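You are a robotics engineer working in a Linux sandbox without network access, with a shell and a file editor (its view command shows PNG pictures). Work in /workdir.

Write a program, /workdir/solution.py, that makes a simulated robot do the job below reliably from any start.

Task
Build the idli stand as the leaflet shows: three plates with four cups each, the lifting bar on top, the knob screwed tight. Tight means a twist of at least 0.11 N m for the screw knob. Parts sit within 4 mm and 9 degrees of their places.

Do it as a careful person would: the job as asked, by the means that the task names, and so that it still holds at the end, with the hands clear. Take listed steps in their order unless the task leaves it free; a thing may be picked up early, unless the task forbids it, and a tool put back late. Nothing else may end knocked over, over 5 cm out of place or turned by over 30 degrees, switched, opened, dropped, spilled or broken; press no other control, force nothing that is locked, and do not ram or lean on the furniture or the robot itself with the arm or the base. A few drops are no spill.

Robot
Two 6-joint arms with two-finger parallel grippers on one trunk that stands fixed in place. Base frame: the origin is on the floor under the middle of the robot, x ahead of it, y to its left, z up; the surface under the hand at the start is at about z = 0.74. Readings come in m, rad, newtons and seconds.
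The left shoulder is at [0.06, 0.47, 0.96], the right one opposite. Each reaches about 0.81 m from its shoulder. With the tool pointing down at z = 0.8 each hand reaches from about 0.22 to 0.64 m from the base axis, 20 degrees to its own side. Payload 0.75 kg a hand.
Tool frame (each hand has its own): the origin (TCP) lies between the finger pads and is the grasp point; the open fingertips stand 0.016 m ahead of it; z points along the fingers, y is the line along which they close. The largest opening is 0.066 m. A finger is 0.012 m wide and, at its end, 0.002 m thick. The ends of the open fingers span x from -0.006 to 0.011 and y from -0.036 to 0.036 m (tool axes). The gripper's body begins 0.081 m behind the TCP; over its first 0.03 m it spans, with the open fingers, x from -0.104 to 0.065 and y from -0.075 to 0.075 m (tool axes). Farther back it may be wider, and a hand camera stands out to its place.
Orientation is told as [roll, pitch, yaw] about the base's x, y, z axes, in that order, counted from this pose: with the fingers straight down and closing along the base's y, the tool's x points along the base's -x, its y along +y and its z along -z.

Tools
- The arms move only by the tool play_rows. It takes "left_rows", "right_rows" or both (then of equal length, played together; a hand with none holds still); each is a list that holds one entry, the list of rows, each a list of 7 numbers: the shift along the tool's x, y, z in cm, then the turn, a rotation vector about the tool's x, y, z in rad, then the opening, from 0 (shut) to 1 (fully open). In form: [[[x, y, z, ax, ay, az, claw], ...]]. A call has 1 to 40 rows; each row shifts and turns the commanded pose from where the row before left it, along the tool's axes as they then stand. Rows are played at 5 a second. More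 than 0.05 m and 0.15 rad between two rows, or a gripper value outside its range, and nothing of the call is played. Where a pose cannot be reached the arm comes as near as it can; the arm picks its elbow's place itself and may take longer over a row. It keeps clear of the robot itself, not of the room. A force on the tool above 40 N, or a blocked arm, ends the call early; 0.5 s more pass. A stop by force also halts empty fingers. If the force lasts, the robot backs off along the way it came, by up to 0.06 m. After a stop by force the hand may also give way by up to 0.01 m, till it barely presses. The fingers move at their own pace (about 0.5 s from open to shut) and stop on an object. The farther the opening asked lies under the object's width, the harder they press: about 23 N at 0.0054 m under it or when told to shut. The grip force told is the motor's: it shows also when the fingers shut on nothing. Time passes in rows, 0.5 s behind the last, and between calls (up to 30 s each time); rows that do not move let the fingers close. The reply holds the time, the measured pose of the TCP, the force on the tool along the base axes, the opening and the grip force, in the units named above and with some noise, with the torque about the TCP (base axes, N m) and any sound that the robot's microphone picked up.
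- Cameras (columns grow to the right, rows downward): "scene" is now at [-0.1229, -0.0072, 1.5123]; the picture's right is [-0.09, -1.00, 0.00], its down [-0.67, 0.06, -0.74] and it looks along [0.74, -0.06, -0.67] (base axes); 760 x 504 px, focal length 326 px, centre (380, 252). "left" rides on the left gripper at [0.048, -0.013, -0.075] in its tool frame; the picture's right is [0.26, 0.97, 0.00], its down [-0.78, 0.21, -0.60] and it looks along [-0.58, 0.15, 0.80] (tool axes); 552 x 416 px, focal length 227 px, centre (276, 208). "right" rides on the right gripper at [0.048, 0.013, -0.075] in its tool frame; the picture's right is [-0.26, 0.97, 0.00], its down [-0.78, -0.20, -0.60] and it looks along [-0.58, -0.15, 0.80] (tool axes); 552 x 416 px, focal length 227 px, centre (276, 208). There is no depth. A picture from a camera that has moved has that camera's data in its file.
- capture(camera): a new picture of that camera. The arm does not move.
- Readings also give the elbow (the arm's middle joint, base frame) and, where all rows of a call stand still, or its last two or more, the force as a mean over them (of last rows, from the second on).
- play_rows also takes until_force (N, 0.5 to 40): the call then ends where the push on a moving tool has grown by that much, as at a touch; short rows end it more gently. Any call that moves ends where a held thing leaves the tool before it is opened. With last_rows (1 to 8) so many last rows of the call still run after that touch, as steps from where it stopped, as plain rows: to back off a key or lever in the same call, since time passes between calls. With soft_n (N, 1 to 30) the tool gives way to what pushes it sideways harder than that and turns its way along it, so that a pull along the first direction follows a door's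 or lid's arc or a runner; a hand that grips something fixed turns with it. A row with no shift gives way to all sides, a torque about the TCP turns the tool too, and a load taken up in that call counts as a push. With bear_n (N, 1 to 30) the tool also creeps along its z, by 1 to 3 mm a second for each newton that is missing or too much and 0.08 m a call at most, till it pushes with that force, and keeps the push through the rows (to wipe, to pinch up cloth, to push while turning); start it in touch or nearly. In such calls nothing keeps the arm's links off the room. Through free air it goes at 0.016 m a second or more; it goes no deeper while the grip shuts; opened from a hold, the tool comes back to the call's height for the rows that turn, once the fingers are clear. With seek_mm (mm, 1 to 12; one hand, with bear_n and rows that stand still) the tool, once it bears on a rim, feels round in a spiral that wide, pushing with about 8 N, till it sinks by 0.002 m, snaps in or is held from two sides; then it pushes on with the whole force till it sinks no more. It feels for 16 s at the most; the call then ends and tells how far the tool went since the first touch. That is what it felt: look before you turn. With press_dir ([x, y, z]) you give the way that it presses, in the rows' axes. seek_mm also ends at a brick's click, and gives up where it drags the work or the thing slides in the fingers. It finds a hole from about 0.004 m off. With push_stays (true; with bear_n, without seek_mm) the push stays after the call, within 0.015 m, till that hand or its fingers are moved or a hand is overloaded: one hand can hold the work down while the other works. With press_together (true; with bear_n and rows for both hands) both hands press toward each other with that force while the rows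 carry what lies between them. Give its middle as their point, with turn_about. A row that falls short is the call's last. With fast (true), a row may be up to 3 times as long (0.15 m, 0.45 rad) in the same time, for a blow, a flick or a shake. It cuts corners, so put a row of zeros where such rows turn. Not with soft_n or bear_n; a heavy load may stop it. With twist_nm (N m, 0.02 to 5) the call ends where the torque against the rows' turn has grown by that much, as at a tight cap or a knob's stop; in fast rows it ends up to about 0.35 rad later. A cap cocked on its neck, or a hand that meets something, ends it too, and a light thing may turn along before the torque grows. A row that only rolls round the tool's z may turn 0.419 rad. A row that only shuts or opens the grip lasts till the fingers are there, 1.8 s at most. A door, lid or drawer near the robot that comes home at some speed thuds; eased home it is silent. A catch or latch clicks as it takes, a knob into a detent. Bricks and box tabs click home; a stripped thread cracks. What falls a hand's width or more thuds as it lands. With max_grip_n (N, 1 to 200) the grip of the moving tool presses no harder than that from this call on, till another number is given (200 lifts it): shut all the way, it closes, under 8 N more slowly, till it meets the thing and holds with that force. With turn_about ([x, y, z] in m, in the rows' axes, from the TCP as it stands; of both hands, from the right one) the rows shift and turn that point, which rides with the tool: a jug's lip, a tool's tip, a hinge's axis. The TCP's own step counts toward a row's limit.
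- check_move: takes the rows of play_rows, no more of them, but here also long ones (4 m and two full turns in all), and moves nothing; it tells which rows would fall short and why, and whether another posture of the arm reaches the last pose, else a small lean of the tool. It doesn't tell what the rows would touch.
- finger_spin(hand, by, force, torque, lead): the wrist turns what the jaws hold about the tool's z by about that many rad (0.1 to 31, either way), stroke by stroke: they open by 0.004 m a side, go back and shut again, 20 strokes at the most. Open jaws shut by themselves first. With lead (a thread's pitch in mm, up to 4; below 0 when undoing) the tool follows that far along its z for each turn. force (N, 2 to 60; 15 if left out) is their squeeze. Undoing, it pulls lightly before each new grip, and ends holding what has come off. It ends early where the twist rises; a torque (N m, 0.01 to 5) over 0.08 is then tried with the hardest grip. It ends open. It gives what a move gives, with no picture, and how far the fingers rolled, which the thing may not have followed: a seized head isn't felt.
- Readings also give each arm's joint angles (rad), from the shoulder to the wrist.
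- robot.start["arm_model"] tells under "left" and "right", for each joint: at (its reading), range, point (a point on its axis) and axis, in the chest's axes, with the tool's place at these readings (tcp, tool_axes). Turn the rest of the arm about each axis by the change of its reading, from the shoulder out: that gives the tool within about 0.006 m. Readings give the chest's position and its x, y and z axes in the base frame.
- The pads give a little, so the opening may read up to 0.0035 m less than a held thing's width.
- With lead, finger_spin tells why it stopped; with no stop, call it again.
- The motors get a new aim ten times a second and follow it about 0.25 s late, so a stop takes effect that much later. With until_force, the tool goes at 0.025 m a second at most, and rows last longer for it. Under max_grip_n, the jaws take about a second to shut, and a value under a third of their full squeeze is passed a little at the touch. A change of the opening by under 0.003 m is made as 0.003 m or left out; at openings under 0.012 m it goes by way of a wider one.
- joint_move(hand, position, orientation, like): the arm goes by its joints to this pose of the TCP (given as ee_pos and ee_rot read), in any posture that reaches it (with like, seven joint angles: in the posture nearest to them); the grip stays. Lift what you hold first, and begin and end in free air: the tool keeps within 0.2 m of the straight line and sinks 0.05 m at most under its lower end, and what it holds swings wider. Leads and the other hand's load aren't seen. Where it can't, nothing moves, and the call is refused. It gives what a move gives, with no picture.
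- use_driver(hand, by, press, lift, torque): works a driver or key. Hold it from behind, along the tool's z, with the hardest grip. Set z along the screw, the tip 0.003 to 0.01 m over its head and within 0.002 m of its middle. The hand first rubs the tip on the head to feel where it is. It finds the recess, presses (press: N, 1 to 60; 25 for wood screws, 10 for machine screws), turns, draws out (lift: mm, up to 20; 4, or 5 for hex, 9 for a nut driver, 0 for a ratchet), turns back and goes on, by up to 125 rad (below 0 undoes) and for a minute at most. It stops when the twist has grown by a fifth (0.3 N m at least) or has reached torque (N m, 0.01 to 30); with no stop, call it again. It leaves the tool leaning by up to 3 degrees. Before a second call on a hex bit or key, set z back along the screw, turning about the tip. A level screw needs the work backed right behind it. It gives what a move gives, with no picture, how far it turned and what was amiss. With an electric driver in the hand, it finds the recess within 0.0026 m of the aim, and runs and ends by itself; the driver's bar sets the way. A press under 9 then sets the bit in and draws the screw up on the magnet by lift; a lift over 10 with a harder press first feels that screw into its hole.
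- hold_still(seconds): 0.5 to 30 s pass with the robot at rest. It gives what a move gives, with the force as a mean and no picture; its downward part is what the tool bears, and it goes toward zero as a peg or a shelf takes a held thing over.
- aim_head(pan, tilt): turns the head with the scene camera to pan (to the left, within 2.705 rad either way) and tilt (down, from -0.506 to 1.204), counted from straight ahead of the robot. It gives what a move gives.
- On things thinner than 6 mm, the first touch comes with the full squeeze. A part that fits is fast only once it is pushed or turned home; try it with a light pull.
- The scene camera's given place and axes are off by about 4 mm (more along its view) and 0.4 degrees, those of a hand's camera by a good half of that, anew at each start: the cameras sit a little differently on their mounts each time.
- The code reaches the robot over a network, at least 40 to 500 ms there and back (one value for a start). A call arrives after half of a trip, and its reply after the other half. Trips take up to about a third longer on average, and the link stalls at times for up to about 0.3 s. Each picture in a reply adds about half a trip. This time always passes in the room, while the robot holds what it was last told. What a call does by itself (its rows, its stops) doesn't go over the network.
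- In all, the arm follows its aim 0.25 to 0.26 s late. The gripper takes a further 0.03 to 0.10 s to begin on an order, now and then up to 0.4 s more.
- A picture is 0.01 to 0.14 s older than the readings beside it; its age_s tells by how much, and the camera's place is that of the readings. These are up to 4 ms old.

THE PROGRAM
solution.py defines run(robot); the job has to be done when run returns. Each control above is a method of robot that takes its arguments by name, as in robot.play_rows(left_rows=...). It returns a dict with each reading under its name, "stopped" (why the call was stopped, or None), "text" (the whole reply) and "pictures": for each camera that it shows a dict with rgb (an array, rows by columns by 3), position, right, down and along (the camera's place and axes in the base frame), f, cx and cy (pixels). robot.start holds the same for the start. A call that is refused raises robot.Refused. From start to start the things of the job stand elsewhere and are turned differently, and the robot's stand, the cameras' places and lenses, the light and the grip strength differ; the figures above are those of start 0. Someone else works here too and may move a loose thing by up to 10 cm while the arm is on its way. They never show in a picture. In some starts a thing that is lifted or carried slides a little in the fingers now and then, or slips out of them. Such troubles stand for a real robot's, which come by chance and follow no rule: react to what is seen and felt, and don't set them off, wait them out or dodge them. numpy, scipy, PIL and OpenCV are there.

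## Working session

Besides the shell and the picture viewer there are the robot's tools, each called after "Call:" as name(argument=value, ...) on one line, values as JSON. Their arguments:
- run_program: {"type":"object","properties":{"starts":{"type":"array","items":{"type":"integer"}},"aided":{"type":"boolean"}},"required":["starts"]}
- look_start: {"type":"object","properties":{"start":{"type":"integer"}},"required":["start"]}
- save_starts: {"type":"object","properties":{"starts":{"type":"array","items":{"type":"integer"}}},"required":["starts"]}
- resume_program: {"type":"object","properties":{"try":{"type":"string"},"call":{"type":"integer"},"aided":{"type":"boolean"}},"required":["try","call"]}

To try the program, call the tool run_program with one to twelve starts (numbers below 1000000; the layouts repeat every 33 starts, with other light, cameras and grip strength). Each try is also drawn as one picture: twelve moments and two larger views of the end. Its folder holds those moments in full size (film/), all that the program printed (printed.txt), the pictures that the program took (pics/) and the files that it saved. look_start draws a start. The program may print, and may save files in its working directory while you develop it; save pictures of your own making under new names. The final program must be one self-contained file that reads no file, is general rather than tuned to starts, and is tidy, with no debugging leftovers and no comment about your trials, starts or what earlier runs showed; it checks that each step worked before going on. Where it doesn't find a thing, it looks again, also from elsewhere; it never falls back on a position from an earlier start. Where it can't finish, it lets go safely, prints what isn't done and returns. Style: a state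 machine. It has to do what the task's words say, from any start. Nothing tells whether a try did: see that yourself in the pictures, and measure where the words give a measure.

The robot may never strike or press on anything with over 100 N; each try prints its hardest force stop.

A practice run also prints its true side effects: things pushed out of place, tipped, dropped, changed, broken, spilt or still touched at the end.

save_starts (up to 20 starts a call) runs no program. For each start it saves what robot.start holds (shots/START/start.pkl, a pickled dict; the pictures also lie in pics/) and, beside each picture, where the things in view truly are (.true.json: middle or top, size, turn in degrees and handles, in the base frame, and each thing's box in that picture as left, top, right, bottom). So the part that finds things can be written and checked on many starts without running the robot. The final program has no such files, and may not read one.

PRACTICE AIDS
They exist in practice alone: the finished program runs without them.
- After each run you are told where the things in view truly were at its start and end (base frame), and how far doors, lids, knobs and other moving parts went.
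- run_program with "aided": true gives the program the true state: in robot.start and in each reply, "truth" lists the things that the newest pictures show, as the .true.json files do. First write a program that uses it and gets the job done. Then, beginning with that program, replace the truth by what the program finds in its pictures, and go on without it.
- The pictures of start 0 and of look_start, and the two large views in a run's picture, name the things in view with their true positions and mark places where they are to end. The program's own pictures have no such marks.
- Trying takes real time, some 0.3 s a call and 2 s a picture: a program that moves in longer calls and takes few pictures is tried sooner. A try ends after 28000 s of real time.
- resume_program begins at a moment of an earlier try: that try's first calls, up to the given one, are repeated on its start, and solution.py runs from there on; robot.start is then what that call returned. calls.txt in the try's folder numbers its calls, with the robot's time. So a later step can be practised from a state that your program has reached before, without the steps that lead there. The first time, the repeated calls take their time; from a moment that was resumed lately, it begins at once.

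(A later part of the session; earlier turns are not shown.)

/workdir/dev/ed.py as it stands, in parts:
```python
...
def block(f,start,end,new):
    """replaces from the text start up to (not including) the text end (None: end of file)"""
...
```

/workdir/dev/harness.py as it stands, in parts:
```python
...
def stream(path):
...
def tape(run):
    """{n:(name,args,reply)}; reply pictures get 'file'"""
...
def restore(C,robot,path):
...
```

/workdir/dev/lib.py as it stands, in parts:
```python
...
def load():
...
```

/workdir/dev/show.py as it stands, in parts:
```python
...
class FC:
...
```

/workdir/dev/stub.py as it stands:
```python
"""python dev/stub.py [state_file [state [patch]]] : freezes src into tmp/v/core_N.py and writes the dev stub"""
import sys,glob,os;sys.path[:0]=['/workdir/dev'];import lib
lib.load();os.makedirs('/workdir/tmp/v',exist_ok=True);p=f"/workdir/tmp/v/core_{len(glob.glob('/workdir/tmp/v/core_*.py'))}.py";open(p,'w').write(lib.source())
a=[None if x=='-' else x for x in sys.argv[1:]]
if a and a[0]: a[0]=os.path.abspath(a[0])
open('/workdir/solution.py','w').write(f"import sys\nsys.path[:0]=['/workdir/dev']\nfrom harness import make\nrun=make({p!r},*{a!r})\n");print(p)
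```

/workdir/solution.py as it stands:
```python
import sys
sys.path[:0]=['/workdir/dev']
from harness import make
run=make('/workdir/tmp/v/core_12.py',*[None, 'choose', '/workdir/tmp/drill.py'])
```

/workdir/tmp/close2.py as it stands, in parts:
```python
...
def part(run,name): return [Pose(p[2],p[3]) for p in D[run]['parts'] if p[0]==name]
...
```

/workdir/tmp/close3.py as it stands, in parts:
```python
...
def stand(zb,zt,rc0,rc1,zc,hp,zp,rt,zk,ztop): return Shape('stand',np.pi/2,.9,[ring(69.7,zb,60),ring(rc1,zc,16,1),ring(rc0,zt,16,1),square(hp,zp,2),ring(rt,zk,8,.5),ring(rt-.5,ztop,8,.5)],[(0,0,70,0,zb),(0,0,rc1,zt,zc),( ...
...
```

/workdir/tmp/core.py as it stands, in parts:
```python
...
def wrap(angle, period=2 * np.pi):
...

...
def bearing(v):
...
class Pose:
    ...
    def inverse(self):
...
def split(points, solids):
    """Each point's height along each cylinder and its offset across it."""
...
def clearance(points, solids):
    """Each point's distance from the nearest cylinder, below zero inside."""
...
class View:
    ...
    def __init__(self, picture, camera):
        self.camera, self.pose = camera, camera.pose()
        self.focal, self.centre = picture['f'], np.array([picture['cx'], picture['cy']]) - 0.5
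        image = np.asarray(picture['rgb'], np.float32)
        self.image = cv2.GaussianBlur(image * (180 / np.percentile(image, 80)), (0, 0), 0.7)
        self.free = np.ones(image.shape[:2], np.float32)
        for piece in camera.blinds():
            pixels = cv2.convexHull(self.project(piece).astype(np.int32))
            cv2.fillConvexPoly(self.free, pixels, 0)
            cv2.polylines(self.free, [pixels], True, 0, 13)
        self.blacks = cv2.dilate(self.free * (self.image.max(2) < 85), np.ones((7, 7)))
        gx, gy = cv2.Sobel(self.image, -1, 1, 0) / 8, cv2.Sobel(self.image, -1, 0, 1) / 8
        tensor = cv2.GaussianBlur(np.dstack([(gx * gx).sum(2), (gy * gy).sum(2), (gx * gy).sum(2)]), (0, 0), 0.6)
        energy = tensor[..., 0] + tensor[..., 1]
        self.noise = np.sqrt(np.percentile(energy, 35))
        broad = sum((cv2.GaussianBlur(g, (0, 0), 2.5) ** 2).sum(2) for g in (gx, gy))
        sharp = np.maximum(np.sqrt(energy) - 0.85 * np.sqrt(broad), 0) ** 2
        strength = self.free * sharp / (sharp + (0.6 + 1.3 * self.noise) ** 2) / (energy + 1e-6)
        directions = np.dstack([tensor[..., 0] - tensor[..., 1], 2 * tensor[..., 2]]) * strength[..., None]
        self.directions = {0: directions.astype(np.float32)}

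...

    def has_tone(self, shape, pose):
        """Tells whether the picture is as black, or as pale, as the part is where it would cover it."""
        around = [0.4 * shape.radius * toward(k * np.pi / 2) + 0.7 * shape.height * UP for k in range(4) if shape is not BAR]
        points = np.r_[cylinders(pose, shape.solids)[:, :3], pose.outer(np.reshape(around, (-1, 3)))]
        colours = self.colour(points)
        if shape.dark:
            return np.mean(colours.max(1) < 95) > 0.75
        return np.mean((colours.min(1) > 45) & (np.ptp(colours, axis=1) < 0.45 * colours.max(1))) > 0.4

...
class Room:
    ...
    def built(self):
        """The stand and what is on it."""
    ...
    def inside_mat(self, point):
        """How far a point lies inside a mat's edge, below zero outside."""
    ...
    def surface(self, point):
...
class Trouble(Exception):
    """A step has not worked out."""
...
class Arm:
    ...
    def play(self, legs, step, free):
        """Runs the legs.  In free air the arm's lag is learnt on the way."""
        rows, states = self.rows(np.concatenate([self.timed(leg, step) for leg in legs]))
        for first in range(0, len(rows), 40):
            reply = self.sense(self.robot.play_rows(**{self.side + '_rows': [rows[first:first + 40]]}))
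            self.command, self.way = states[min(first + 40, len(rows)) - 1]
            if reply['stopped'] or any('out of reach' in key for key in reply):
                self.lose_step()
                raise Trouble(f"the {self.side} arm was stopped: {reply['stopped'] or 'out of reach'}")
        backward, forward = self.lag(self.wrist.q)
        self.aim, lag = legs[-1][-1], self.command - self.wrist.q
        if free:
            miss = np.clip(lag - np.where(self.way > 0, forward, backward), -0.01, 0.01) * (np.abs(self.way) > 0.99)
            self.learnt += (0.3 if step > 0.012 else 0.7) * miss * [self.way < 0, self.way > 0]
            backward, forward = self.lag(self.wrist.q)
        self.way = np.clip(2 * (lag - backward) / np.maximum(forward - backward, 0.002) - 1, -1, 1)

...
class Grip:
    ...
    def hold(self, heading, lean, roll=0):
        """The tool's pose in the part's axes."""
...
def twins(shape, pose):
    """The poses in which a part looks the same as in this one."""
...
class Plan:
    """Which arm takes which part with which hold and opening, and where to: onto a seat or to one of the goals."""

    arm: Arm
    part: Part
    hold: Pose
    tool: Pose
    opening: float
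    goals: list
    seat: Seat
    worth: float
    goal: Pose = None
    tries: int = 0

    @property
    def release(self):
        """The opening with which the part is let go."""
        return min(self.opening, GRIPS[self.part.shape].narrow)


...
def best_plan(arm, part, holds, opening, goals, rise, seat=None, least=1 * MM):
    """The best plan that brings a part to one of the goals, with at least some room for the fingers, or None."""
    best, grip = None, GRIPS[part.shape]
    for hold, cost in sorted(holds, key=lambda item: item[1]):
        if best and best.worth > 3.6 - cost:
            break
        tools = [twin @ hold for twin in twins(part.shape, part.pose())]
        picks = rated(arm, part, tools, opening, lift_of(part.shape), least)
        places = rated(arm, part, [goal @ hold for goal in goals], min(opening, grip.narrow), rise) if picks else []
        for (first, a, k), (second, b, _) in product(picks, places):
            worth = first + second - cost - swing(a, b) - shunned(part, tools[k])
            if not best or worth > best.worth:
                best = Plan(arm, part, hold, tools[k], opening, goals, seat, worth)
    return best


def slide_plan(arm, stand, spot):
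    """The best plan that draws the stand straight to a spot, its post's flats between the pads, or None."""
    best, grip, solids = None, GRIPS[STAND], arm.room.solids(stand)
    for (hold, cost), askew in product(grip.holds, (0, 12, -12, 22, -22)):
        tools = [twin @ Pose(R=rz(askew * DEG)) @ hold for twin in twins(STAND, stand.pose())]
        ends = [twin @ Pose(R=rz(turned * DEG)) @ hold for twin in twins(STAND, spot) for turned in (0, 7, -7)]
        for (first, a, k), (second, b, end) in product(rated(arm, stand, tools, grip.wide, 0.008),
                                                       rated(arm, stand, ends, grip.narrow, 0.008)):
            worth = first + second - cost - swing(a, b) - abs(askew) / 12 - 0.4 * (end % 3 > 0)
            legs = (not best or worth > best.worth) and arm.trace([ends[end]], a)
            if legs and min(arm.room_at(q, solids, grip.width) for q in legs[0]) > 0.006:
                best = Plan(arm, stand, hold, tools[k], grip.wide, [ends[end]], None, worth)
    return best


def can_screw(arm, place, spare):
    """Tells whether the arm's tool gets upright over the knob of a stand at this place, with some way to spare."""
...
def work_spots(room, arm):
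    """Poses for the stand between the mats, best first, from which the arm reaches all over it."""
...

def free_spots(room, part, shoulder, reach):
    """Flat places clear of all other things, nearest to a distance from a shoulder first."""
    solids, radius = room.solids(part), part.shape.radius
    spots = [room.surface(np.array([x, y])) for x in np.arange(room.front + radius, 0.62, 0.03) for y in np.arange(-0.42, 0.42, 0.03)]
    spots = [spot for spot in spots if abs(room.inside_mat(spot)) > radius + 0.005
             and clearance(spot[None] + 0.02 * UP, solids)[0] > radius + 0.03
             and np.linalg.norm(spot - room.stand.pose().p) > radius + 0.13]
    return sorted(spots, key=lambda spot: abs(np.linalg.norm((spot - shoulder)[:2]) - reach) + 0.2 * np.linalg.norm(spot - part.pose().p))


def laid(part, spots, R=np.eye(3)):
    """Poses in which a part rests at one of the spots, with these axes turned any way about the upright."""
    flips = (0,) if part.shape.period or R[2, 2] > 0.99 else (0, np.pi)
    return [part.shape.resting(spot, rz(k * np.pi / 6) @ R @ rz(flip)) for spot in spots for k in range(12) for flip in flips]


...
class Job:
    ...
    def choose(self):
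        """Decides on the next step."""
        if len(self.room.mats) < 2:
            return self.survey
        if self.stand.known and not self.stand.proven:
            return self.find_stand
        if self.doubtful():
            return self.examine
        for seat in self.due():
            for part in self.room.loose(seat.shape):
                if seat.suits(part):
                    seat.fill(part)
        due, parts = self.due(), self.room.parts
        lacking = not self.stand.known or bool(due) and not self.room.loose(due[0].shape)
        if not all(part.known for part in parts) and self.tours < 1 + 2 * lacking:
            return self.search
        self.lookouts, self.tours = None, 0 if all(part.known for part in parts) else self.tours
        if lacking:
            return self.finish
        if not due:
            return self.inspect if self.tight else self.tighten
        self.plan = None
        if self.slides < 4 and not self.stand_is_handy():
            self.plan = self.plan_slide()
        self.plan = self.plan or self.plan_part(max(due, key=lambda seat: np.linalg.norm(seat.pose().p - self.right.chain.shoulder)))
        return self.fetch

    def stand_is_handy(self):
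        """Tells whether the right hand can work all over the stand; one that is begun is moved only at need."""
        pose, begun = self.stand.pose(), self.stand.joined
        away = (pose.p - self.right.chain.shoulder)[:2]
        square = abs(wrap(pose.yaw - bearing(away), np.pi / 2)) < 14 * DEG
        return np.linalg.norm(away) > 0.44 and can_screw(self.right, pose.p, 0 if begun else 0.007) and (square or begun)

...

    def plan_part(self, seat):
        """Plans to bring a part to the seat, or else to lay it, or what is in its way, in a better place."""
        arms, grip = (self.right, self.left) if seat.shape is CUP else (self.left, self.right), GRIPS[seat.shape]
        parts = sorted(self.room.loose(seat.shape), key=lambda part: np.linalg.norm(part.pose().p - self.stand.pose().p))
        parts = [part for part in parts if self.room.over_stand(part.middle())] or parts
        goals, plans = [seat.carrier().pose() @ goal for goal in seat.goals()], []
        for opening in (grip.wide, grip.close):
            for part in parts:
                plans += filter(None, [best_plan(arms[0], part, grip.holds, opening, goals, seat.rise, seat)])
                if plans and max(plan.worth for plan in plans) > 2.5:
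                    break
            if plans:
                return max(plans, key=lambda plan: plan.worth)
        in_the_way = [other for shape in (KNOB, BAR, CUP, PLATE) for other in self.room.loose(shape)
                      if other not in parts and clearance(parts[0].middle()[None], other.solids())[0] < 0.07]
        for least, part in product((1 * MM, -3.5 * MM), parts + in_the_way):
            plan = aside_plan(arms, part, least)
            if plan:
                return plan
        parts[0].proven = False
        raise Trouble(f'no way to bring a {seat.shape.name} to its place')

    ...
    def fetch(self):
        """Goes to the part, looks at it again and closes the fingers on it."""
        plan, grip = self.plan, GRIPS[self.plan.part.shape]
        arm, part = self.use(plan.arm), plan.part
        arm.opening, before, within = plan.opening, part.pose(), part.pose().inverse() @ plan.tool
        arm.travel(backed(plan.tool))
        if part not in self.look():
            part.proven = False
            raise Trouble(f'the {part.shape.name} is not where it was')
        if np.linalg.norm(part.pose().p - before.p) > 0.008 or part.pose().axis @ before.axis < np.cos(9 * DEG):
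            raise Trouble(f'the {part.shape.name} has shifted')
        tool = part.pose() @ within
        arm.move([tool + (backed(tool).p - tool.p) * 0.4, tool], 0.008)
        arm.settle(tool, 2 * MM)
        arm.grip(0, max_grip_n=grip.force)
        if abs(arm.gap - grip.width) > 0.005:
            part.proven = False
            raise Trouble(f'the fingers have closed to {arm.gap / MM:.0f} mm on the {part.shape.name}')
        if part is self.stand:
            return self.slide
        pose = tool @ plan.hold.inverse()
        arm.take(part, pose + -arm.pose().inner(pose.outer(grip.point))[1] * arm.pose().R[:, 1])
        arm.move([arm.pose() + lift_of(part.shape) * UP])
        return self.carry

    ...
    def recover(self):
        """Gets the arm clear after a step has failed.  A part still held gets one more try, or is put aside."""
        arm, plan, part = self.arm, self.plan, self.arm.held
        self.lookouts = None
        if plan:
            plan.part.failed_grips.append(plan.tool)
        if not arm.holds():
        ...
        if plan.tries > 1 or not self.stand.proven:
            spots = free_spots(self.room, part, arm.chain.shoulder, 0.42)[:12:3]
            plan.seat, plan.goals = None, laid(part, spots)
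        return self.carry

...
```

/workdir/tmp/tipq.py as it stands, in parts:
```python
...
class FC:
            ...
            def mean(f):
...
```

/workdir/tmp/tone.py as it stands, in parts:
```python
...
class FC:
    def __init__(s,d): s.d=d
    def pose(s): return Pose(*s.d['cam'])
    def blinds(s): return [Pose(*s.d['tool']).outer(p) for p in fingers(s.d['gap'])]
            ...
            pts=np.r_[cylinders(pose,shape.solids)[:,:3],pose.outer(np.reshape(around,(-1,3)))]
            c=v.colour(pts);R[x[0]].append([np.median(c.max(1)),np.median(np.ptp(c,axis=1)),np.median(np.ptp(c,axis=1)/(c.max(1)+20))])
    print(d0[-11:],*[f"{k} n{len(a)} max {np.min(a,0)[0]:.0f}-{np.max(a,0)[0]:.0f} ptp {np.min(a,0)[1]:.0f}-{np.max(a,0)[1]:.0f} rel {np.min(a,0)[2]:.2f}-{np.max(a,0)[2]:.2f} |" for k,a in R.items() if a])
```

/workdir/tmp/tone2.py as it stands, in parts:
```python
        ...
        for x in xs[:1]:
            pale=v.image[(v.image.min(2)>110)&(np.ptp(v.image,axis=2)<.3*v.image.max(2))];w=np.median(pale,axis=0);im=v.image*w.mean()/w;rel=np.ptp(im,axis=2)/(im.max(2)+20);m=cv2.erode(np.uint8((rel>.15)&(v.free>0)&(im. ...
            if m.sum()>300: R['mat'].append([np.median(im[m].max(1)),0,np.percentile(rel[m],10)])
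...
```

```bash
cd /workdir; sed -i 's/pale=v.image\[(v.image.min(2)>110)&(np.ptp(v.image,axis=2)<.3\*v.image.max(2))\];w=np.median(pale,axis=0)/w=v.image[(v.free==0)\&(v.image.max(2)<85)].mean(0)/g' tmp/tone2.py; grep -c "v.free==0" tmp/tone2.py; python tmp/tone2.py 023_start23 021 020
```

```text
2
023_start23 knob n26 rel 0.30-0.33 | mat n26 rel 0.26-0.29 |
021_start11 knob n15 rel 0.02-0.06 | bar n22 rel 0.00-0.05 | mat n20 rel 0.19-0.25 |
021_start12 knob n12 rel 0.00-0.10 | bar n21 rel 0.00-0.13 | mat n10 rel 0.20-0.26 |
021_start15 knob n14 rel 0.00-0.08 | bar n20 rel 0.00-0.07 | mat n14 rel 0.18-0.33 |
021_start16 knob n6 rel 0.04-0.07 | bar n13 rel 0.01-0.08 | mat n10 rel 0.21-0.24 |
021_start18 knob n7 rel 0.00-0.08 | bar n20 rel 0.00-0.07 | mat n7 rel 0.21-0.34 |
021_start19 knob n13 rel 0.03-0.08 | bar n20 rel 0.00-0.16 | mat n12 rel 0.18-0.36 |
/021_start2 knob n22 rel 0.00-0.08 | bar n8 rel 0.03-0.09 | mat n17 rel 0.19-0.24 |
021_start21 knob n12 rel 0.01-0.05 | bar n16 rel 0.00-0.06 | mat n12 rel 0.18-0.33 |
021_start22 knob n4 rel 0.06-0.08 | bar n11 rel 0.03-0.07 | mat n7 rel 0.19-0.24 |
021_start26 knob n10 rel 0.00-0.08 | bar n23 rel 0.00-0.10 | mat n7 rel 0.21-0.34 |
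021_start27 knob n12 rel 0.01-0.14 | bar n21 rel 0.00-0.10 | mat n12 rel 0.17-0.34 |
/021_start8 knob n13 rel 0.02-0.07 | bar n27 rel 0.00-0.05 | mat n17 rel 0.19-0.33 |
020_start10 knob n12 rel 0.00-0.08 | bar n3 rel 0.05-0.10 | mat n7 rel 0.18-0.24 |
020_start13 knob n8 rel 0.03-0.05 | bar n16 rel 0.00-0.04 | mat n11 rel 0.19-0.34 |
020_start14 knob n9 rel 0.00-0.08 | bar n15 rel 0.00-0.07 | mat n10 rel 0.18-0.25 |
020_start17 knob n5 rel 0.01-0.08 | bar n24 rel 0.00-0.07 | mat n23 rel 0.19-0.36 |
/020_start2 knob n12 rel 0.00-0.07 | bar n6 rel 0.02-0.05 | mat n11 rel 0.22-0.24 |
020_start20 knob n14 rel 0.03-0.09 | bar n23 rel 0.00-0.08 | mat n16 rel 0.19-0.31 |
020_start25 knob n5 rel 0.00-0.08 | bar n15 rel 0.00-0.06 | mat n9 rel 0.19-0.33 |
020_start31 knob n8 rel 0.00-0.08 | bar n6 rel 0.00-0.08 | mat n7 rel 0.19-0.26 |
```

```bash
cd /workdir; cat dev/ed.py; cat tmp/fs.py; ls runs/023_start24/ | head -30
```

```text
def sub(f,a,b):
    f=[x for x in __import__('glob').glob('/workdir/src/'+f+'_*.py')][0];s=open(f).read();assert s.count(a)==1,(f,s.count(a),a);open(f,'w').write(s.replace(a,b))
def block(f,start,end,new):
    """replaces from the text start up to (not including) the text end (None: end of file)"""
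    f=[x for x in __import__('glob').glob('/workdir/src/'+f+'_*.py')][0];s=open(f).read();assert s.count(start)==1,(f,s.count(start),start);i=s.index(start);j=s.index(end,i+1) if end else len(s);open(f,'w').write(s[:i]+new+s[j:])
import sys;sys.path[:0]=['/workdir/dev'];from lib import *;import harness as H,io
run=sys.argv[1];ims=[]
for a in sys.argv[2:]:
    n,stop=map(int,a.split(':'))
    def before(C,job):
        old=C.Room.find_stand
        def fs(room,view):
            stack,last,sol=C.Stack(room.built()),room.stand.pose(),room.solids(*room.built())
            f=view.refine(stack,last,C.FLAT,sol);vis=view.visible(stack,last,sol)
            r=old(room,view);print('at last',f.quality,f.share,f.pose-last,'result',r,room.stand.pose()-last)
            ims.append(overlay(view,[(vis[1],(0,255,0))],6,'auto'));ims.append(overlay(view,[],6,[*(vis[1].min(0)-30),*(vis[1].max(0)+30)]));return r
        C.Room.find_stand=fs
    H.replay(run,n,'carry',stop,out=io.StringIO(),before=before)
tile(ims,'/workdir/tmp/a.png')
calls.txt
film
film.png
log.txt
looks.pkl
pics
printed.txt
solution.py
state_112.pkl
state_114.pkl
state_128.pkl
state_130.pkl
state_143.pkl
state_145.pkl
state_158.pkl
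state_160.pkl
state_173.pkl
state_175.pkl
state_179.pkl
state_192.pkl
state_194.pkl
state_207.pkl
state_209.pkl
state_26.pkl
state_31.pkl
state_33.pkl
state_35.pkl
state_37.pkl
state_55.pkl
state_68.pkl
```

```bash
cd /workdir; python - <<'E'
import sys;sys.path[:0]=['dev'];from ed import *
block('g','def free_spots','def laid','''def free_spots(room, part, shoulder, reach):
    """Flat places clear of all other things, nearest to a distance from a shoulder first."""
    solids, radius = room.solids(part), part.shape.radius
    spots = [room.surface(np.array([x, y])) for x in np.arange(room.front + radius, 0.62, 0.025) for y in np.arange(-0.42, 0.42, 0.025)]
    spots = [spot for spot in spots if not -radius - 0.005 < room.inside_mat(spot) < min(radius + 0.005, 0.04)
             and clearance(spot[None] + 0.012 * UP, solids)[0] > max(radius + 0.015, 0.055)
             and np.linalg.norm(spot - room.stand.pose().p) > max(radius + 0.1, 0.155)]
    return sorted(spots, key=lambda spot: abs(np.linalg.norm((spot - shoulder)[:2]) - reach) + 0.2 * np.linalg.norm(spot - part.pose().p))


''')
sub('g','''    goal: Pose = None
    tries: int = 0
''','''    goal: Pose = None
    tries: int = 0

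    @property
    def origins(self):
        """The poses in which the part is back where it was taken from."""
        return twins(self.part.shape, self.tool @ self.hold.inverse())
''')
sub('h','''            spots = free_spots(self.room, part, arm.chain.shoulder, 0.42)[:12:3]
            plan.seat, plan.goals = None, laid(part, spots)
''','''            spots = free_spots(self.room, part, arm.chain.shoulder, 0.42)[:12:3] if plan.seat else []
            plan.seat, plan.goals = None, laid(part, spots) or plan.origins
''')
sub('h','A part still held gets one more try, or is put aside."""','A part still held gets one more try, or is put aside or back."""')
sub('c','''        if shape.dark:
            return np.mean(colours.max(1) < 95) > 0.75
''','''        if shape.dark:
            return np.mean(colours.max(1) < 95) > 0.75 and not self.is_tinted(colours)
''')
sub('c','''    def has_tone(self, shape, pose):''','''    def is_tinted(self, colours):
        """Tells whether colours differ in hue from the black fingers, as a shadow on a mat does."""
        if not self.camera.carrier:
            return False
        colours = colours * self.black.mean() / self.black
        return np.median(np.ptp(colours, axis=1) / (colours.max(1) + 20)) > 0.18

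    def has_tone(self, shape, pose):''')
sub('c','''        self.blacks = cv2.dilate(self.free * (self.image.max(2) < 85), np.ones((7, 7)))
''','''        dark = self.image.max(2) < 85
        self.blacks = cv2.dilate(self.free * dark, np.ones((7, 7)))
        self.black = np.array(cv2.mean(self.image, np.uint8(dark & (self.free == 0)))[:3]) + 0.01
''')
E
cat > tmp/fsp.py <<'E'
import sys,glob;sys.path[:0]=['/workdir/dev'];from lib import *;C=load();import harness as H
for d in sorted(glob.glob('runs/023*')):
    f=sorted(glob.glob(d+'/state_[0-9]*.pkl'),key=lambda f:int(f.split('_')[-1][:-4]))[8]
    job=H.restore(C,None,f)
    print(d,[ (p.shape.name[0],len(C.free_spots(job.room,p,job.left.chain.shoulder,.42))) for p in job.room.parts[1:7] if p.known])
E
python tmp/fsp.py; sed -i 's/^    def pose(s): return Pose/    carrier=True\n    def pose(s): return Pose/' tmp/tone.py; cat > tmp/tone3.py <<'E'
import re
s=open('tmp/tone.py').read()
s=s.replace("R[x[0]].append([np.median(c.max(1)),np.median(np.ptp(c,axis=1)),np.median(np.ptp(c,axis=1)/(c.max(1)+20))])","R[x[0]].append(v.is_tinted(c))")
s=s[:s.index("    print(d0")]+"    print(d0[-11:],[(k,len(a),int(sum(a))) for k,a in R.items()])\n"
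exec(s)
E
python tmp/tone3.py 023_start23 021_start19 021_start27 020_start17
```

```text
runs/023_start18 [('p', 11), ('p', 16), ('p', 8), ('b', 27), ('k', 45), ('c', 39)]
runs/023_start23 [('p', 7), ('p', 4), ('p', 3), ('b', 14), ('k', 26), ('c', 13)]
runs/023_start24 [('p', 7), ('p', 4), ('p', 7), ('b', 23), ('k', 43), ('c', 31)]
runs/023_start28 [('p', 16), ('p', 10), ('p', 7), ('b', 10), ('k', 30), ('c', 23)]
runs/023_start29 [('p', 26), ('p', 0), ('p', 7), ('b', 34), ('c', 44)]
runs/023_start30 [('p', 10), ('p', 15), ('p', 4), ('b', 20), ('c', 30)]
023_start23 [('knob', 26, 26), ('bar', 0, 0)]
021_start19 [('knob', 13, 0), ('bar', 20, 0)]
021_start27 [('knob', 12, 0), ('bar', 21, 0)]
020_start17 [('knob', 5, 0), ('bar', 24, 0)]
```

```bash
cd /workdir; for r in 18 28; do grep -v "move\|   look" runs/023_start$r/log.txt | cut -c1-120 | awk '/fetch -> carry/{exit} {print}' | grep -v "choose -> \(search\|examine\)" | awk '{printf "%s:%s ", $1,$3} END{print ""}'; done; python - <<'E'
import sys,glob;sys.path[:0]=['/workdir/dev'];from lib import *;C=load();import harness as H
for r in (18,28):
    d=f'runs/023_start{r}'
    fs=sorted(glob.glob(d+'/state_[0-9]*.pkl'),key=lambda f:int(f.split('_')[-1][:-4]))
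    last=None
    for f in fs[:60]:
        job=H.restore(C,None,f);m=[p.shape.name for p in job.room.parts if not p.known]
        if m!=last: print(f,m);last=m
E
```

```text
4:begin 26:survey 26:choose 31:find_stand 34:examine 37:examine 37:choose 42:fetch 57:slide 57:choose 62:find_stand 62:choose 67:fetch 82:slide 82:choose 86:fetch 101:slide 101:choose 105:fetch 120:slide 120:choose 
4:begin 26:survey 26:choose 31:find_stand 33:examine 35:examine 39:examine 41:search 43:search 45:search 47:search 49:examine 51:search 53:search 55:search 59:examine 61:search 63:search 65:examine 65:choose 70:fetch 85:slide 85:choose 
runs/023_start18/state_26.pkl []
runs/023_start18/state_134.pkl ['knob']
runs/023_start18/state_136.pkl []
runs/023_start18/state_149.pkl ['knob']
runs/023_start18/state_151.pkl []
runs/023_start18/state_164.pkl ['knob']
runs/023_start18/state_166.pkl []
runs/023_start18/state_179.pkl ['bar']
runs/023_start18/state_181.pkl []
runs/023_start18/state_194.pkl ['bar']
runs/023_start18/state_196.pkl []
runs/023_start18/state_209.pkl ['bar']
runs/023_start18/state_211.pkl []
runs/023_start18/state_225.pkl ['knob']
runs/023_start18/state_227.pkl []
runs/023_start18/state_240.pkl ['knob']
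runs/023_start18/state_242.pkl []
runs/023_start18/state_255.pkl ['knob']
runs/023_start18/state_257.pkl []
runs/023_start18/state_273.pkl ['plate']
runs/023_start18/state_275.pkl []
runs/023_start18/state_289.pkl ['plate']
runs/023_start28/state_26.pkl []
runs/023_start28/state_39.pkl ['cup']
runs/023_start28/state_47.pkl []
runs/023_start28/state_49.pkl ['cup']
runs/023_start28/state_55.pkl []
runs/023_start28/state_59.pkl ['cup']
runs/023_start28/state_63.pkl []
runs/023_start28/state_99.pkl ['knob']
runs/023_start28/state_101.pkl []
runs/023_start28/state_115.pkl ['knob']
runs/023_start28/state_117.pkl []
runs/023_start28/state_124.pkl ['knob']
runs/023_start28/state_127.pkl []
runs/023_start28/state_142.pkl ['knob']
runs/023_start28/state_144.pkl []
runs/023_start28/state_157.pkl ['bar']
runs/023_start28/state_159.pkl []
runs/023_start28/state_172.pkl ['bar']
runs/023_start28/state_174.pkl []
runs/023_start28/state_187.pkl ['bar']
runs/023_start28/state_189.pkl []
runs/023_start28/state_202.pkl ['knob']
runs/023_start28/state_204.pkl []
runs/023_start28/state_212.pkl ['knob']
runs/023_start28/state_215.pkl []
runs/023_start28/state_228.pkl ['knob']
runs/023_start28/state_230.pkl []
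runs/023_start28/state_243.pkl ['knob']
runs/023_start28/state_245.pkl []
runs/023_start28/state_260.pkl ['plate']
runs/023_start28/state_262.pkl []
runs/023_start28/state_275.pkl ['plate']
```

```bash
cd /workdir; grep "slide ->\|S0 at" runs/023_start18/log.txt | cut -c1-160; cat tmp/sp.py; python - <<'E'
import sys,glob;sys.path[:0]=['/workdir/dev'];from lib import *;C=load();import harness as H
for n in (37,57,62,82,101,120):
    job=H.restore(C,None,f'runs/023_start18/state_{n}.pkl');p=job.stand.pose();away=(p.p-job.right.chain.shoulder)[:2]
    sp=C.work_spots(job.room,job.right)
    print(n,p.p,np.linalg.norm(away),np.degrees(C.wrap(p.yaw-C.bearing(away),np.pi/2)),[C.can_screw(job.right,p.p,s) for s in (0,.004,.007,.011)],'front',job.room.front,len(sp),[x.p[:2] for x in sp[:3]])
E
```

```text
  37     96 choose -> fetch cpu 0.7 S0 at [0.504 0.002 0.74 ] tilt 0 left lean 57 worth 3.2 seat None
  57    162 slide -> choose cpu 3.5 gap 56.0 F [-5.1  2.8 -0.6] stand [ 0.396 -0.029  0.74 ] -119.8
  62    173 choose -> fetch cpu 0.9 S0 at [0.45  0.021 0.74 ] tilt 0 left lean 57 worth 3.7 seat None
  82    238 slide -> choose cpu 3.0 gap 56.2 F [-4.4  2.8  0.4] stand [ 0.394 -0.02   0.74 ] -126.2
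  82    238 choose -> fetch cpu 0.9 S0 at [ 0.394 -0.02   0.74 ] tilt 0 left lean 57 worth 3.8 seat None
 101    292 slide -> choose cpu 3.3 gap 55.6 F [-3.2  1.9  0.5] stand [ 0.393 -0.033  0.74 ] -125.7
 101    292 choose -> fetch cpu 1.1 S0 at [ 0.393 -0.033  0.74 ] tilt 0 left lean 57 worth 3.8 seat None
 120    346 slide -> choose cpu 2.8 gap 55.6 F [-4.5  2.8  0.3] stand [ 0.389 -0.031  0.74 ] -126.2
import sys,time,glob;sys.path[:0]=['/workdir/dev'];from lib import *;C=load();from core import *;import harness as H
for d in sorted(glob.glob('/workdir/runs/02[01]_*')):
    n=min(int(f.split('_')[-1][:-4]) for f in glob.glob(d+'/state_[0-9]*.pkl'));job=H.restore(C,None,d+f'/state_{n}.pkl');t=time.process_time()
    p=job.plan_slide();g=p and (p.goals[0]@p.hold.inverse()).p
    lim=max(r for r in np.arange(.5,.6,.001) if can_screw(job.right,job.right.chain.shoulder*[1,1,0]+TABLE*UP+r*toward(.95),0))
    print(d[-11:],'front %.3f'%job.room.front,p and (p.arm.side,g[:2].round(3).tolist(),'inset %.3f reach %.3f'%(g[0]-job.room.front,np.linalg.norm((g-job.right.chain.shoulder)[:2]))),'limit %.3f'%lim,'cpu %.1f'%(time.process_time()-t))
37 [0.504 0.002 0.74 ] 0.6485524787915493 42.71338940347077 [False, False, False, False] front 0.3740000000000002 19 [array([ 0.394, -0.035]), array([ 0.389, -0.035]), array([ 0.384, -0.03 ])]
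57 [ 0.396 -0.029  0.74 ] 0.5539564528083137 7.4701759795273315 [True, False, False, False] front 0.3740000000000002 16 [array([ 0.389, -0.035]), array([ 0.384, -0.03 ]), array([ 0.384, -0.035])]
62 [0.45  0.021 0.74 ] 0.6271454495591171 14.635985936179893 [False, False, False, False] front 0.3740000000000002 17 [array([ 0.389, -0.035]), array([ 0.384, -0.03 ]), array([ 0.384, -0.035])]
82 [ 0.394 -0.02   0.74 ] 0.560402030898809 0.40353630850913524 [False, False, False, False] front 0.3740000000000002 14 [array([ 0.389, -0.035]), array([ 0.384, -0.035]), array([ 0.379, -0.03 ])]
101 [ 0.393 -0.033  0.74 ] 0.5492402456048505 1.6026301810511614 [True, True, False, False] front 0.3740000000000002 13 [array([ 0.384, -0.035]), array([ 0.379, -0.03 ]), array([ 0.379, -0.035])]
120 [ 0.389 -0.031  0.74 ] 0.5488563234405749 0.6281442464795542 [True, True, False, False] front 0.3740000000000002 12 [array([ 0.384, -0.035]), array([ 0.379, -0.03 ]), array([ 0.379, -0.035])]
```

```bash
cd /workdir; cat dev/moves.py; cat runs/021_start8/printed.txt | cut -c1-200; for d in runs/01[89]* runs/02[01]*; do echo -n "$(basename $d): "; grep "RAISED" $d/log.txt | grep -i "not where it was\|shifted\|not to be seen" | sed 's/RAISED Trouble(//; s/is not where it was/gone/; s/the //' | awk '{printf "%s %s %s; ", $1,$4,$5}' | cut -c1-150; echo " | first plate at $(grep -m1 'verify ->' $d/log.txt | awk '{print $1}') finds: $(grep 'find_stand ->' $d/log.txt | awk '{printf "%s ", $1}')"; done
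```

```text
"""python dev/moves.py RUN [n0 n1]: true jumps of things between calls"""
import sys;sys.path[:0]=['/workdir/dev'];import harness as H,numpy as np
n0,n1=(int(sys.argv[2]),int(sys.argv[3])) if len(sys.argv)>2 else (0,10**9);last={}
for n,name,k,r in H.stream(H.rundir(sys.argv[1])+'/tape.pkl'):
    if n>n1: break
    if isinstance(r,str) or not r.get('truth'): continue
    if n==0: print(r['truth'][0])
    for t in r['truth']:
        c=np.array(t['centre']);L=last.setdefault(t['name'],[])
        if not any(np.abs(c-o).max()<.0025 and (abs(y-t['yaw'])<3 or 'cup' in t['name']) for o,y in L):
            L.append((c,t['yaw']))
            if n>=n0 and n>0: print(n,name,t['name'],c,t['yaw'],t.get('size'),'L',r.get('left_ee_pos'),'R',r.get('right_ee_pos'))
The stand is built and the knob is tight.
seated 17 tight True troubles 0 real 1587 cpu 93
018_start3:  | first plate at 97 finds: 31 60 
018_start4: 161 'stand gone'); 183 'plate gone'); 
 | first plate at 91 finds: 31 178 
018_start6:  | first plate at 80 finds: 31 
018_start7: 176 'stand gone'); 275 'stand gone'); 
 | first plate at 107 finds: 31 189 288 
019_start0: 229 'cup gone'); 
 | first plate at 96 finds: 31 
019_start1:  | first plate at 107 finds: 31 64 
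019_start10:  | first plate at 78 finds: 31 
019_start13: 366 'cup gone'); 384 'cup gone'); 445 'cup gone'); 451 'cup gone'); 463 'cup gone'); 524 'cup gone'); 536 'cup gone'); 601 'cup gone'); 
 | first plate at 139 finds: 31 
019_start14: 401 'knob gone'); 
 | first plate at 86 finds: 31 
019_start2: 147 'cup gone'); 165 'cup gone'); 183 'cup gone'); 193 'cup gone'); 206 'cup has; 211 'cup has; 
 | first plate at 80 finds: 31 
019_start5:  | first plate at 85 finds: 31 
019_start9:  | first plate at 87 finds: 31 
020_start10:  | first plate at 80 finds: 31 
020_start13:  | first plate at 80 finds: 31 
020_start14:  | first plate at 83 finds: 31 
020_start17:  | first plate at 115 finds: 31 
020_start2: 269 'stand gone'); 302 'stand gone'); 
 | first plate at 89 finds: 31 282 315 
020_start20:  | first plate at 70 finds: 31 
020_start25:  | first plate at 86 finds: 31 
020_start31:  | first plate at 102 finds: 31 
021_start11:  | first plate at 111 finds: 31 72 
021_start12: 299 'bar gone'); 
 | first plate at 76 finds: 31 
021_start15:  | first plate at 90 finds: 31 
021_start16:  | first plate at 82 finds: 31 
021_start18:  | first plate at 84 finds: 31 
021_start19:  | first plate at 75 finds: 31 
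021_start2:  | first plate at 80 finds: 31 
021_start21:  | first plate at 130 finds: 31 
021_start22:  | first plate at 82 finds: 31 
021_start26:  | first plate at 85 finds: 31 
021_start27:  | first plate at 82 finds: 31 
021_start8:  | first plate at 80 finds: 31 
```

```bash
cd /workdir; cat > tmp/who.py <<'E'
import sys,glob,re;sys.path[:0]=['/workdir/dev'];import harness as H,numpy as np
for d in sorted(glob.glob('/workdir/runs/01[89]*')+glob.glob('/workdir/runs/02[013]*')):
    log=open(d+'/log.txt').read();slides=[int(l.split()[0]) for l in log.splitlines() if 'slide ->' in l]
    first=[int(l.split()[0]) for l in log.splitlines() if 'verify ->' in l];last=None;out=[]
    for n,name,k,r in H.stream(d+'/tape.pkl'):
        if isinstance(r,str) or not r.get('truth'): continue
        for t in r['truth']:
            if 'stand' in t['name'] or 'post' in t['name']:
                c=np.array(t['centre'][:2])
                if last is not None and np.linalg.norm(c-last)>.012 and not any(s-16<n<=s-6 for s in slides): out.append((n,round(float(np.linalg.norm(c-last))*1e3)))
                last=c;break
    if out: print(d[-12:],'first plate',first[:1],'slides',slides,out)
E
python tmp/who.py
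```

```text
(no output)
```

```bash
cd /workdir; python dev/moves.py 023_start18 0 64 | cut -c1-250 | head
```

```text
{'name': 'idli stand', 'centre': [0.501, 0.008, 0.841], 'size': [0.14, 0.14, 0.202], 'yaw': -90.0, 'tilt': 0, 'foot_top_z': [0.74, 0.942]}
43 play_rows idli stand [ 0.397 -0.017  0.841] -116.0 [0.14, 0.14, 0.202] L [0.4047, -0.0211, 0.816] R [0.2682, -0.4552, 1.0802]
44 play_rows idli stand [ 0.394 -0.022  0.841] -116.0 [0.14, 0.14, 0.202] L [0.4017, -0.0256, 0.8157] R [0.2682, -0.4552, 1.0803]
49 play_rows idli stand [0.448 0.028 0.841] -116.0 [0.14, 0.14, 0.202] L [0.2641, 0.4522, 1.0767] R [0.3927, -0.0822, 0.925]
```

```bash
cd /workdir; python - <<'E'
import sys;sys.path[:0]=['dev'];from ed import *
block('g','def slide_plan','        tools = [twin','''def slide_plan(arm, stand, spot, plates):
    """The best plan that draws the stand straight to a spot by its post's flats, above the plates, or None."""
    best, grip, solids = None, GRIPS[STAND], arm.room.solids(stand)
    holds = [(hold + max(0.05 * plates - 0.015, 0) * UP, cost) for hold, cost in grip.holds]
    for (hold, cost), askew in product(holds, (0, 12, -12, 22, -22)):
''')
sub('h','''        if self.slides < 4 and not self.stand_is_handy():''','''        if self.slides < 6 and not self.stand_is_handy():''')
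block('h','        return np.linalg.norm(away) > 0.44','    def plan_part','''        spare = 0 if begun else 0.003 if self.slides else 0.007
        return np.linalg.norm(away) > 0.44 and can_screw(self.right, pose.p, spare) and (square or begun)

    def plan_slide(self):
        """Plans to draw the stand to a work spot, as long as enough of its post is bare."""
        plates = sum(part.shape is PLATE for part in self.room.built())
        for spot in work_spots(self.room, self.right)[:50:5] if plates < 3 else ():
            plans = [plan for plan in (slide_plan(arm, self.stand, spot, plates) for arm in (self.right, self.left)) if plan]
            if plans:
                return max(plans, key=lambda plan: plan.worth)
        return None

''')
E
sed -n '/^  3[3-9]\|^  [456][0-9]/p' runs/023_start28/log.txt | grep -v move | cut -c1-170 | head -50;  python dev/show.py 023_start28 1.5 37 39 49 57
```

```text
  33     90    look r C8:80 C13:80/1.8 C11:82 C17:71 C15:63
  33     90 examine -> choose cpu 0.6 
  33     90 choose -> examine cpu 0.0 
  35     94    look r C14:83/3.5 C11:73/1.2 C15:73/1.5 C8:51
  35     94 examine -> choose cpu 0.5 
  35     94 choose -> examine cpu 0.0 
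  37     98    look r C12:76/2.4 C6:85/1.6 c16?:48/16.9 C10:85/1.4 C7:68/3.3 C9:59 C8:63 C14:73 C13:51/1.5 c17?:33/1.4
  39    104    look r C12:84/4.1 c16?:63/14.4 C6:76/4.2 C7:65/1.2 C11:77/2.2 C8:65/3.4 C9:63 C17:54
  39    104 examine -> choose cpu 3.5 
  39    104 choose -> search cpu 0.0 
  41    112 search -> choose cpu 5.5 
  41    112 choose -> search cpu 0.0 
  43    120    look r C12:76/2.0 C6:75 C10:86/1.3 C7:75 C9:65 C14:67 C8:68 c13?:49
  43    120 search -> choose cpu 2.2 
  43    120 choose -> search cpu 0.0 
  45    125    look r C7:79/3.1 C11:73 C8:80/2.7 C9:79/1.3 C14:83 C13:70 C17:57
  45    125 search -> choose cpu 2.8 
  45    125 choose -> search cpu 0.0 
  47    131    look r C17:81/1.3 C15:69 C13:78/2.3
  47    131 search -> choose cpu 2.1 
  47    131 choose -> examine cpu 0.0 
  49    136    look r C15:81 c16?:16/9.2 C17:80
  49    136 examine -> choose cpu 2.1 
  49    136 choose -> search cpu 0.0 
  51    142    look r C10:78/1.9 C12:76/3.8 C6:72/2.2 C14:66 C11:57/2.0
  51    142 search -> choose cpu 2.2 
  51    142 choose -> search cpu 0.0 
  53    148    look r C14:81 C11:71/2.1 C7:66/1.9 C8:62/1.2 C15:62
  53    148 search -> choose cpu 2.4 
  53    148 choose -> search cpu 0.0 
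  55    153    look r C15:78/4.9 C17:68
  55    153 search -> choose cpu 2.2 
  55    153 choose -> examine cpu 0.0 
  57    159    look r c16?:29/5.6
  59    163    look r c16?:11/8.4
  59    163 examine -> choose cpu 2.7 
  59    163 choose -> search cpu 0.0 
  61    170    look r S0:65 C6:87/1.7 C9:77/1.3 C7:73 C8:74/1.9 C13:73 c17?:45
  61    170 search -> choose cpu 3.2 
  61    170 choose -> search cpu 0.0 
  63    176    look r S0:74 C9:76/1.6 C13:77/1.3 C8:84 C11:70 C17:69
  63    176 search -> choose cpu 2.6 
  63    176 choose -> examine cpu 0.0 
  65    182    look r C17:74 C16:66/5.7
  65    182 examine -> choose cpu 0.4 
  65    182 choose -> fetch cpu 1.2 S0 at [0.434 0.028 0.74 ] tilt 0 left lean 57 worth 3.4 seat None
  68    194    look l S0:75/3.5 C16:65/1.6 C9:66/1.4 C13:57/1.2
```

View /workdir/tmp/a.png

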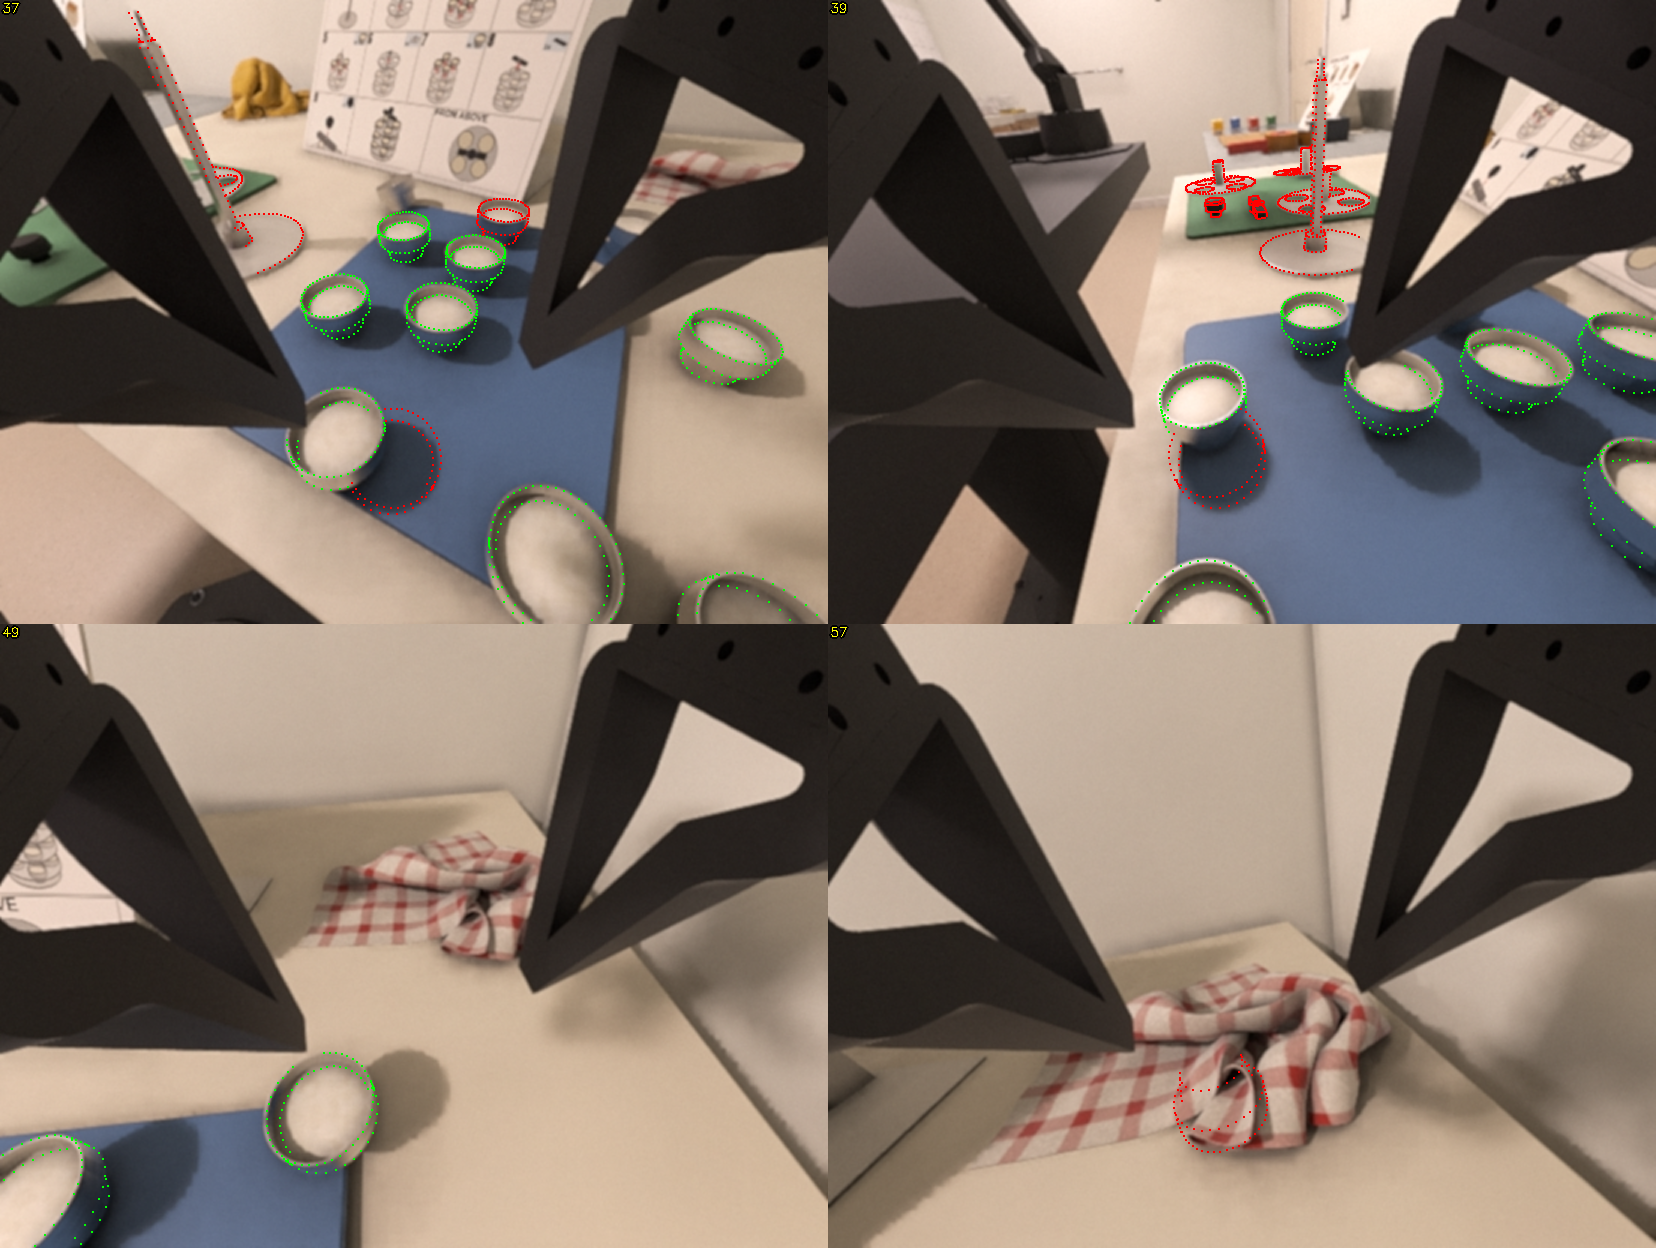

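```bash
cd /workdir; python - <<'E'
import sys;sys.path[:0]=['dev'];from ed import *
sub('f','''                raise Trouble(f"the {self.side} arm was stopped: {reply['stopped'] or 'out of reach'}")''','''                raise Trouble(f'the {self.side} arm was stopped on its way')''')
E
python dev/stub.py; python -m pyflakes tmp/core.py 2>&1 | head
```

```text
/workdir/tmp/v/core_13.py
python3.13: No module named pyflakes
```

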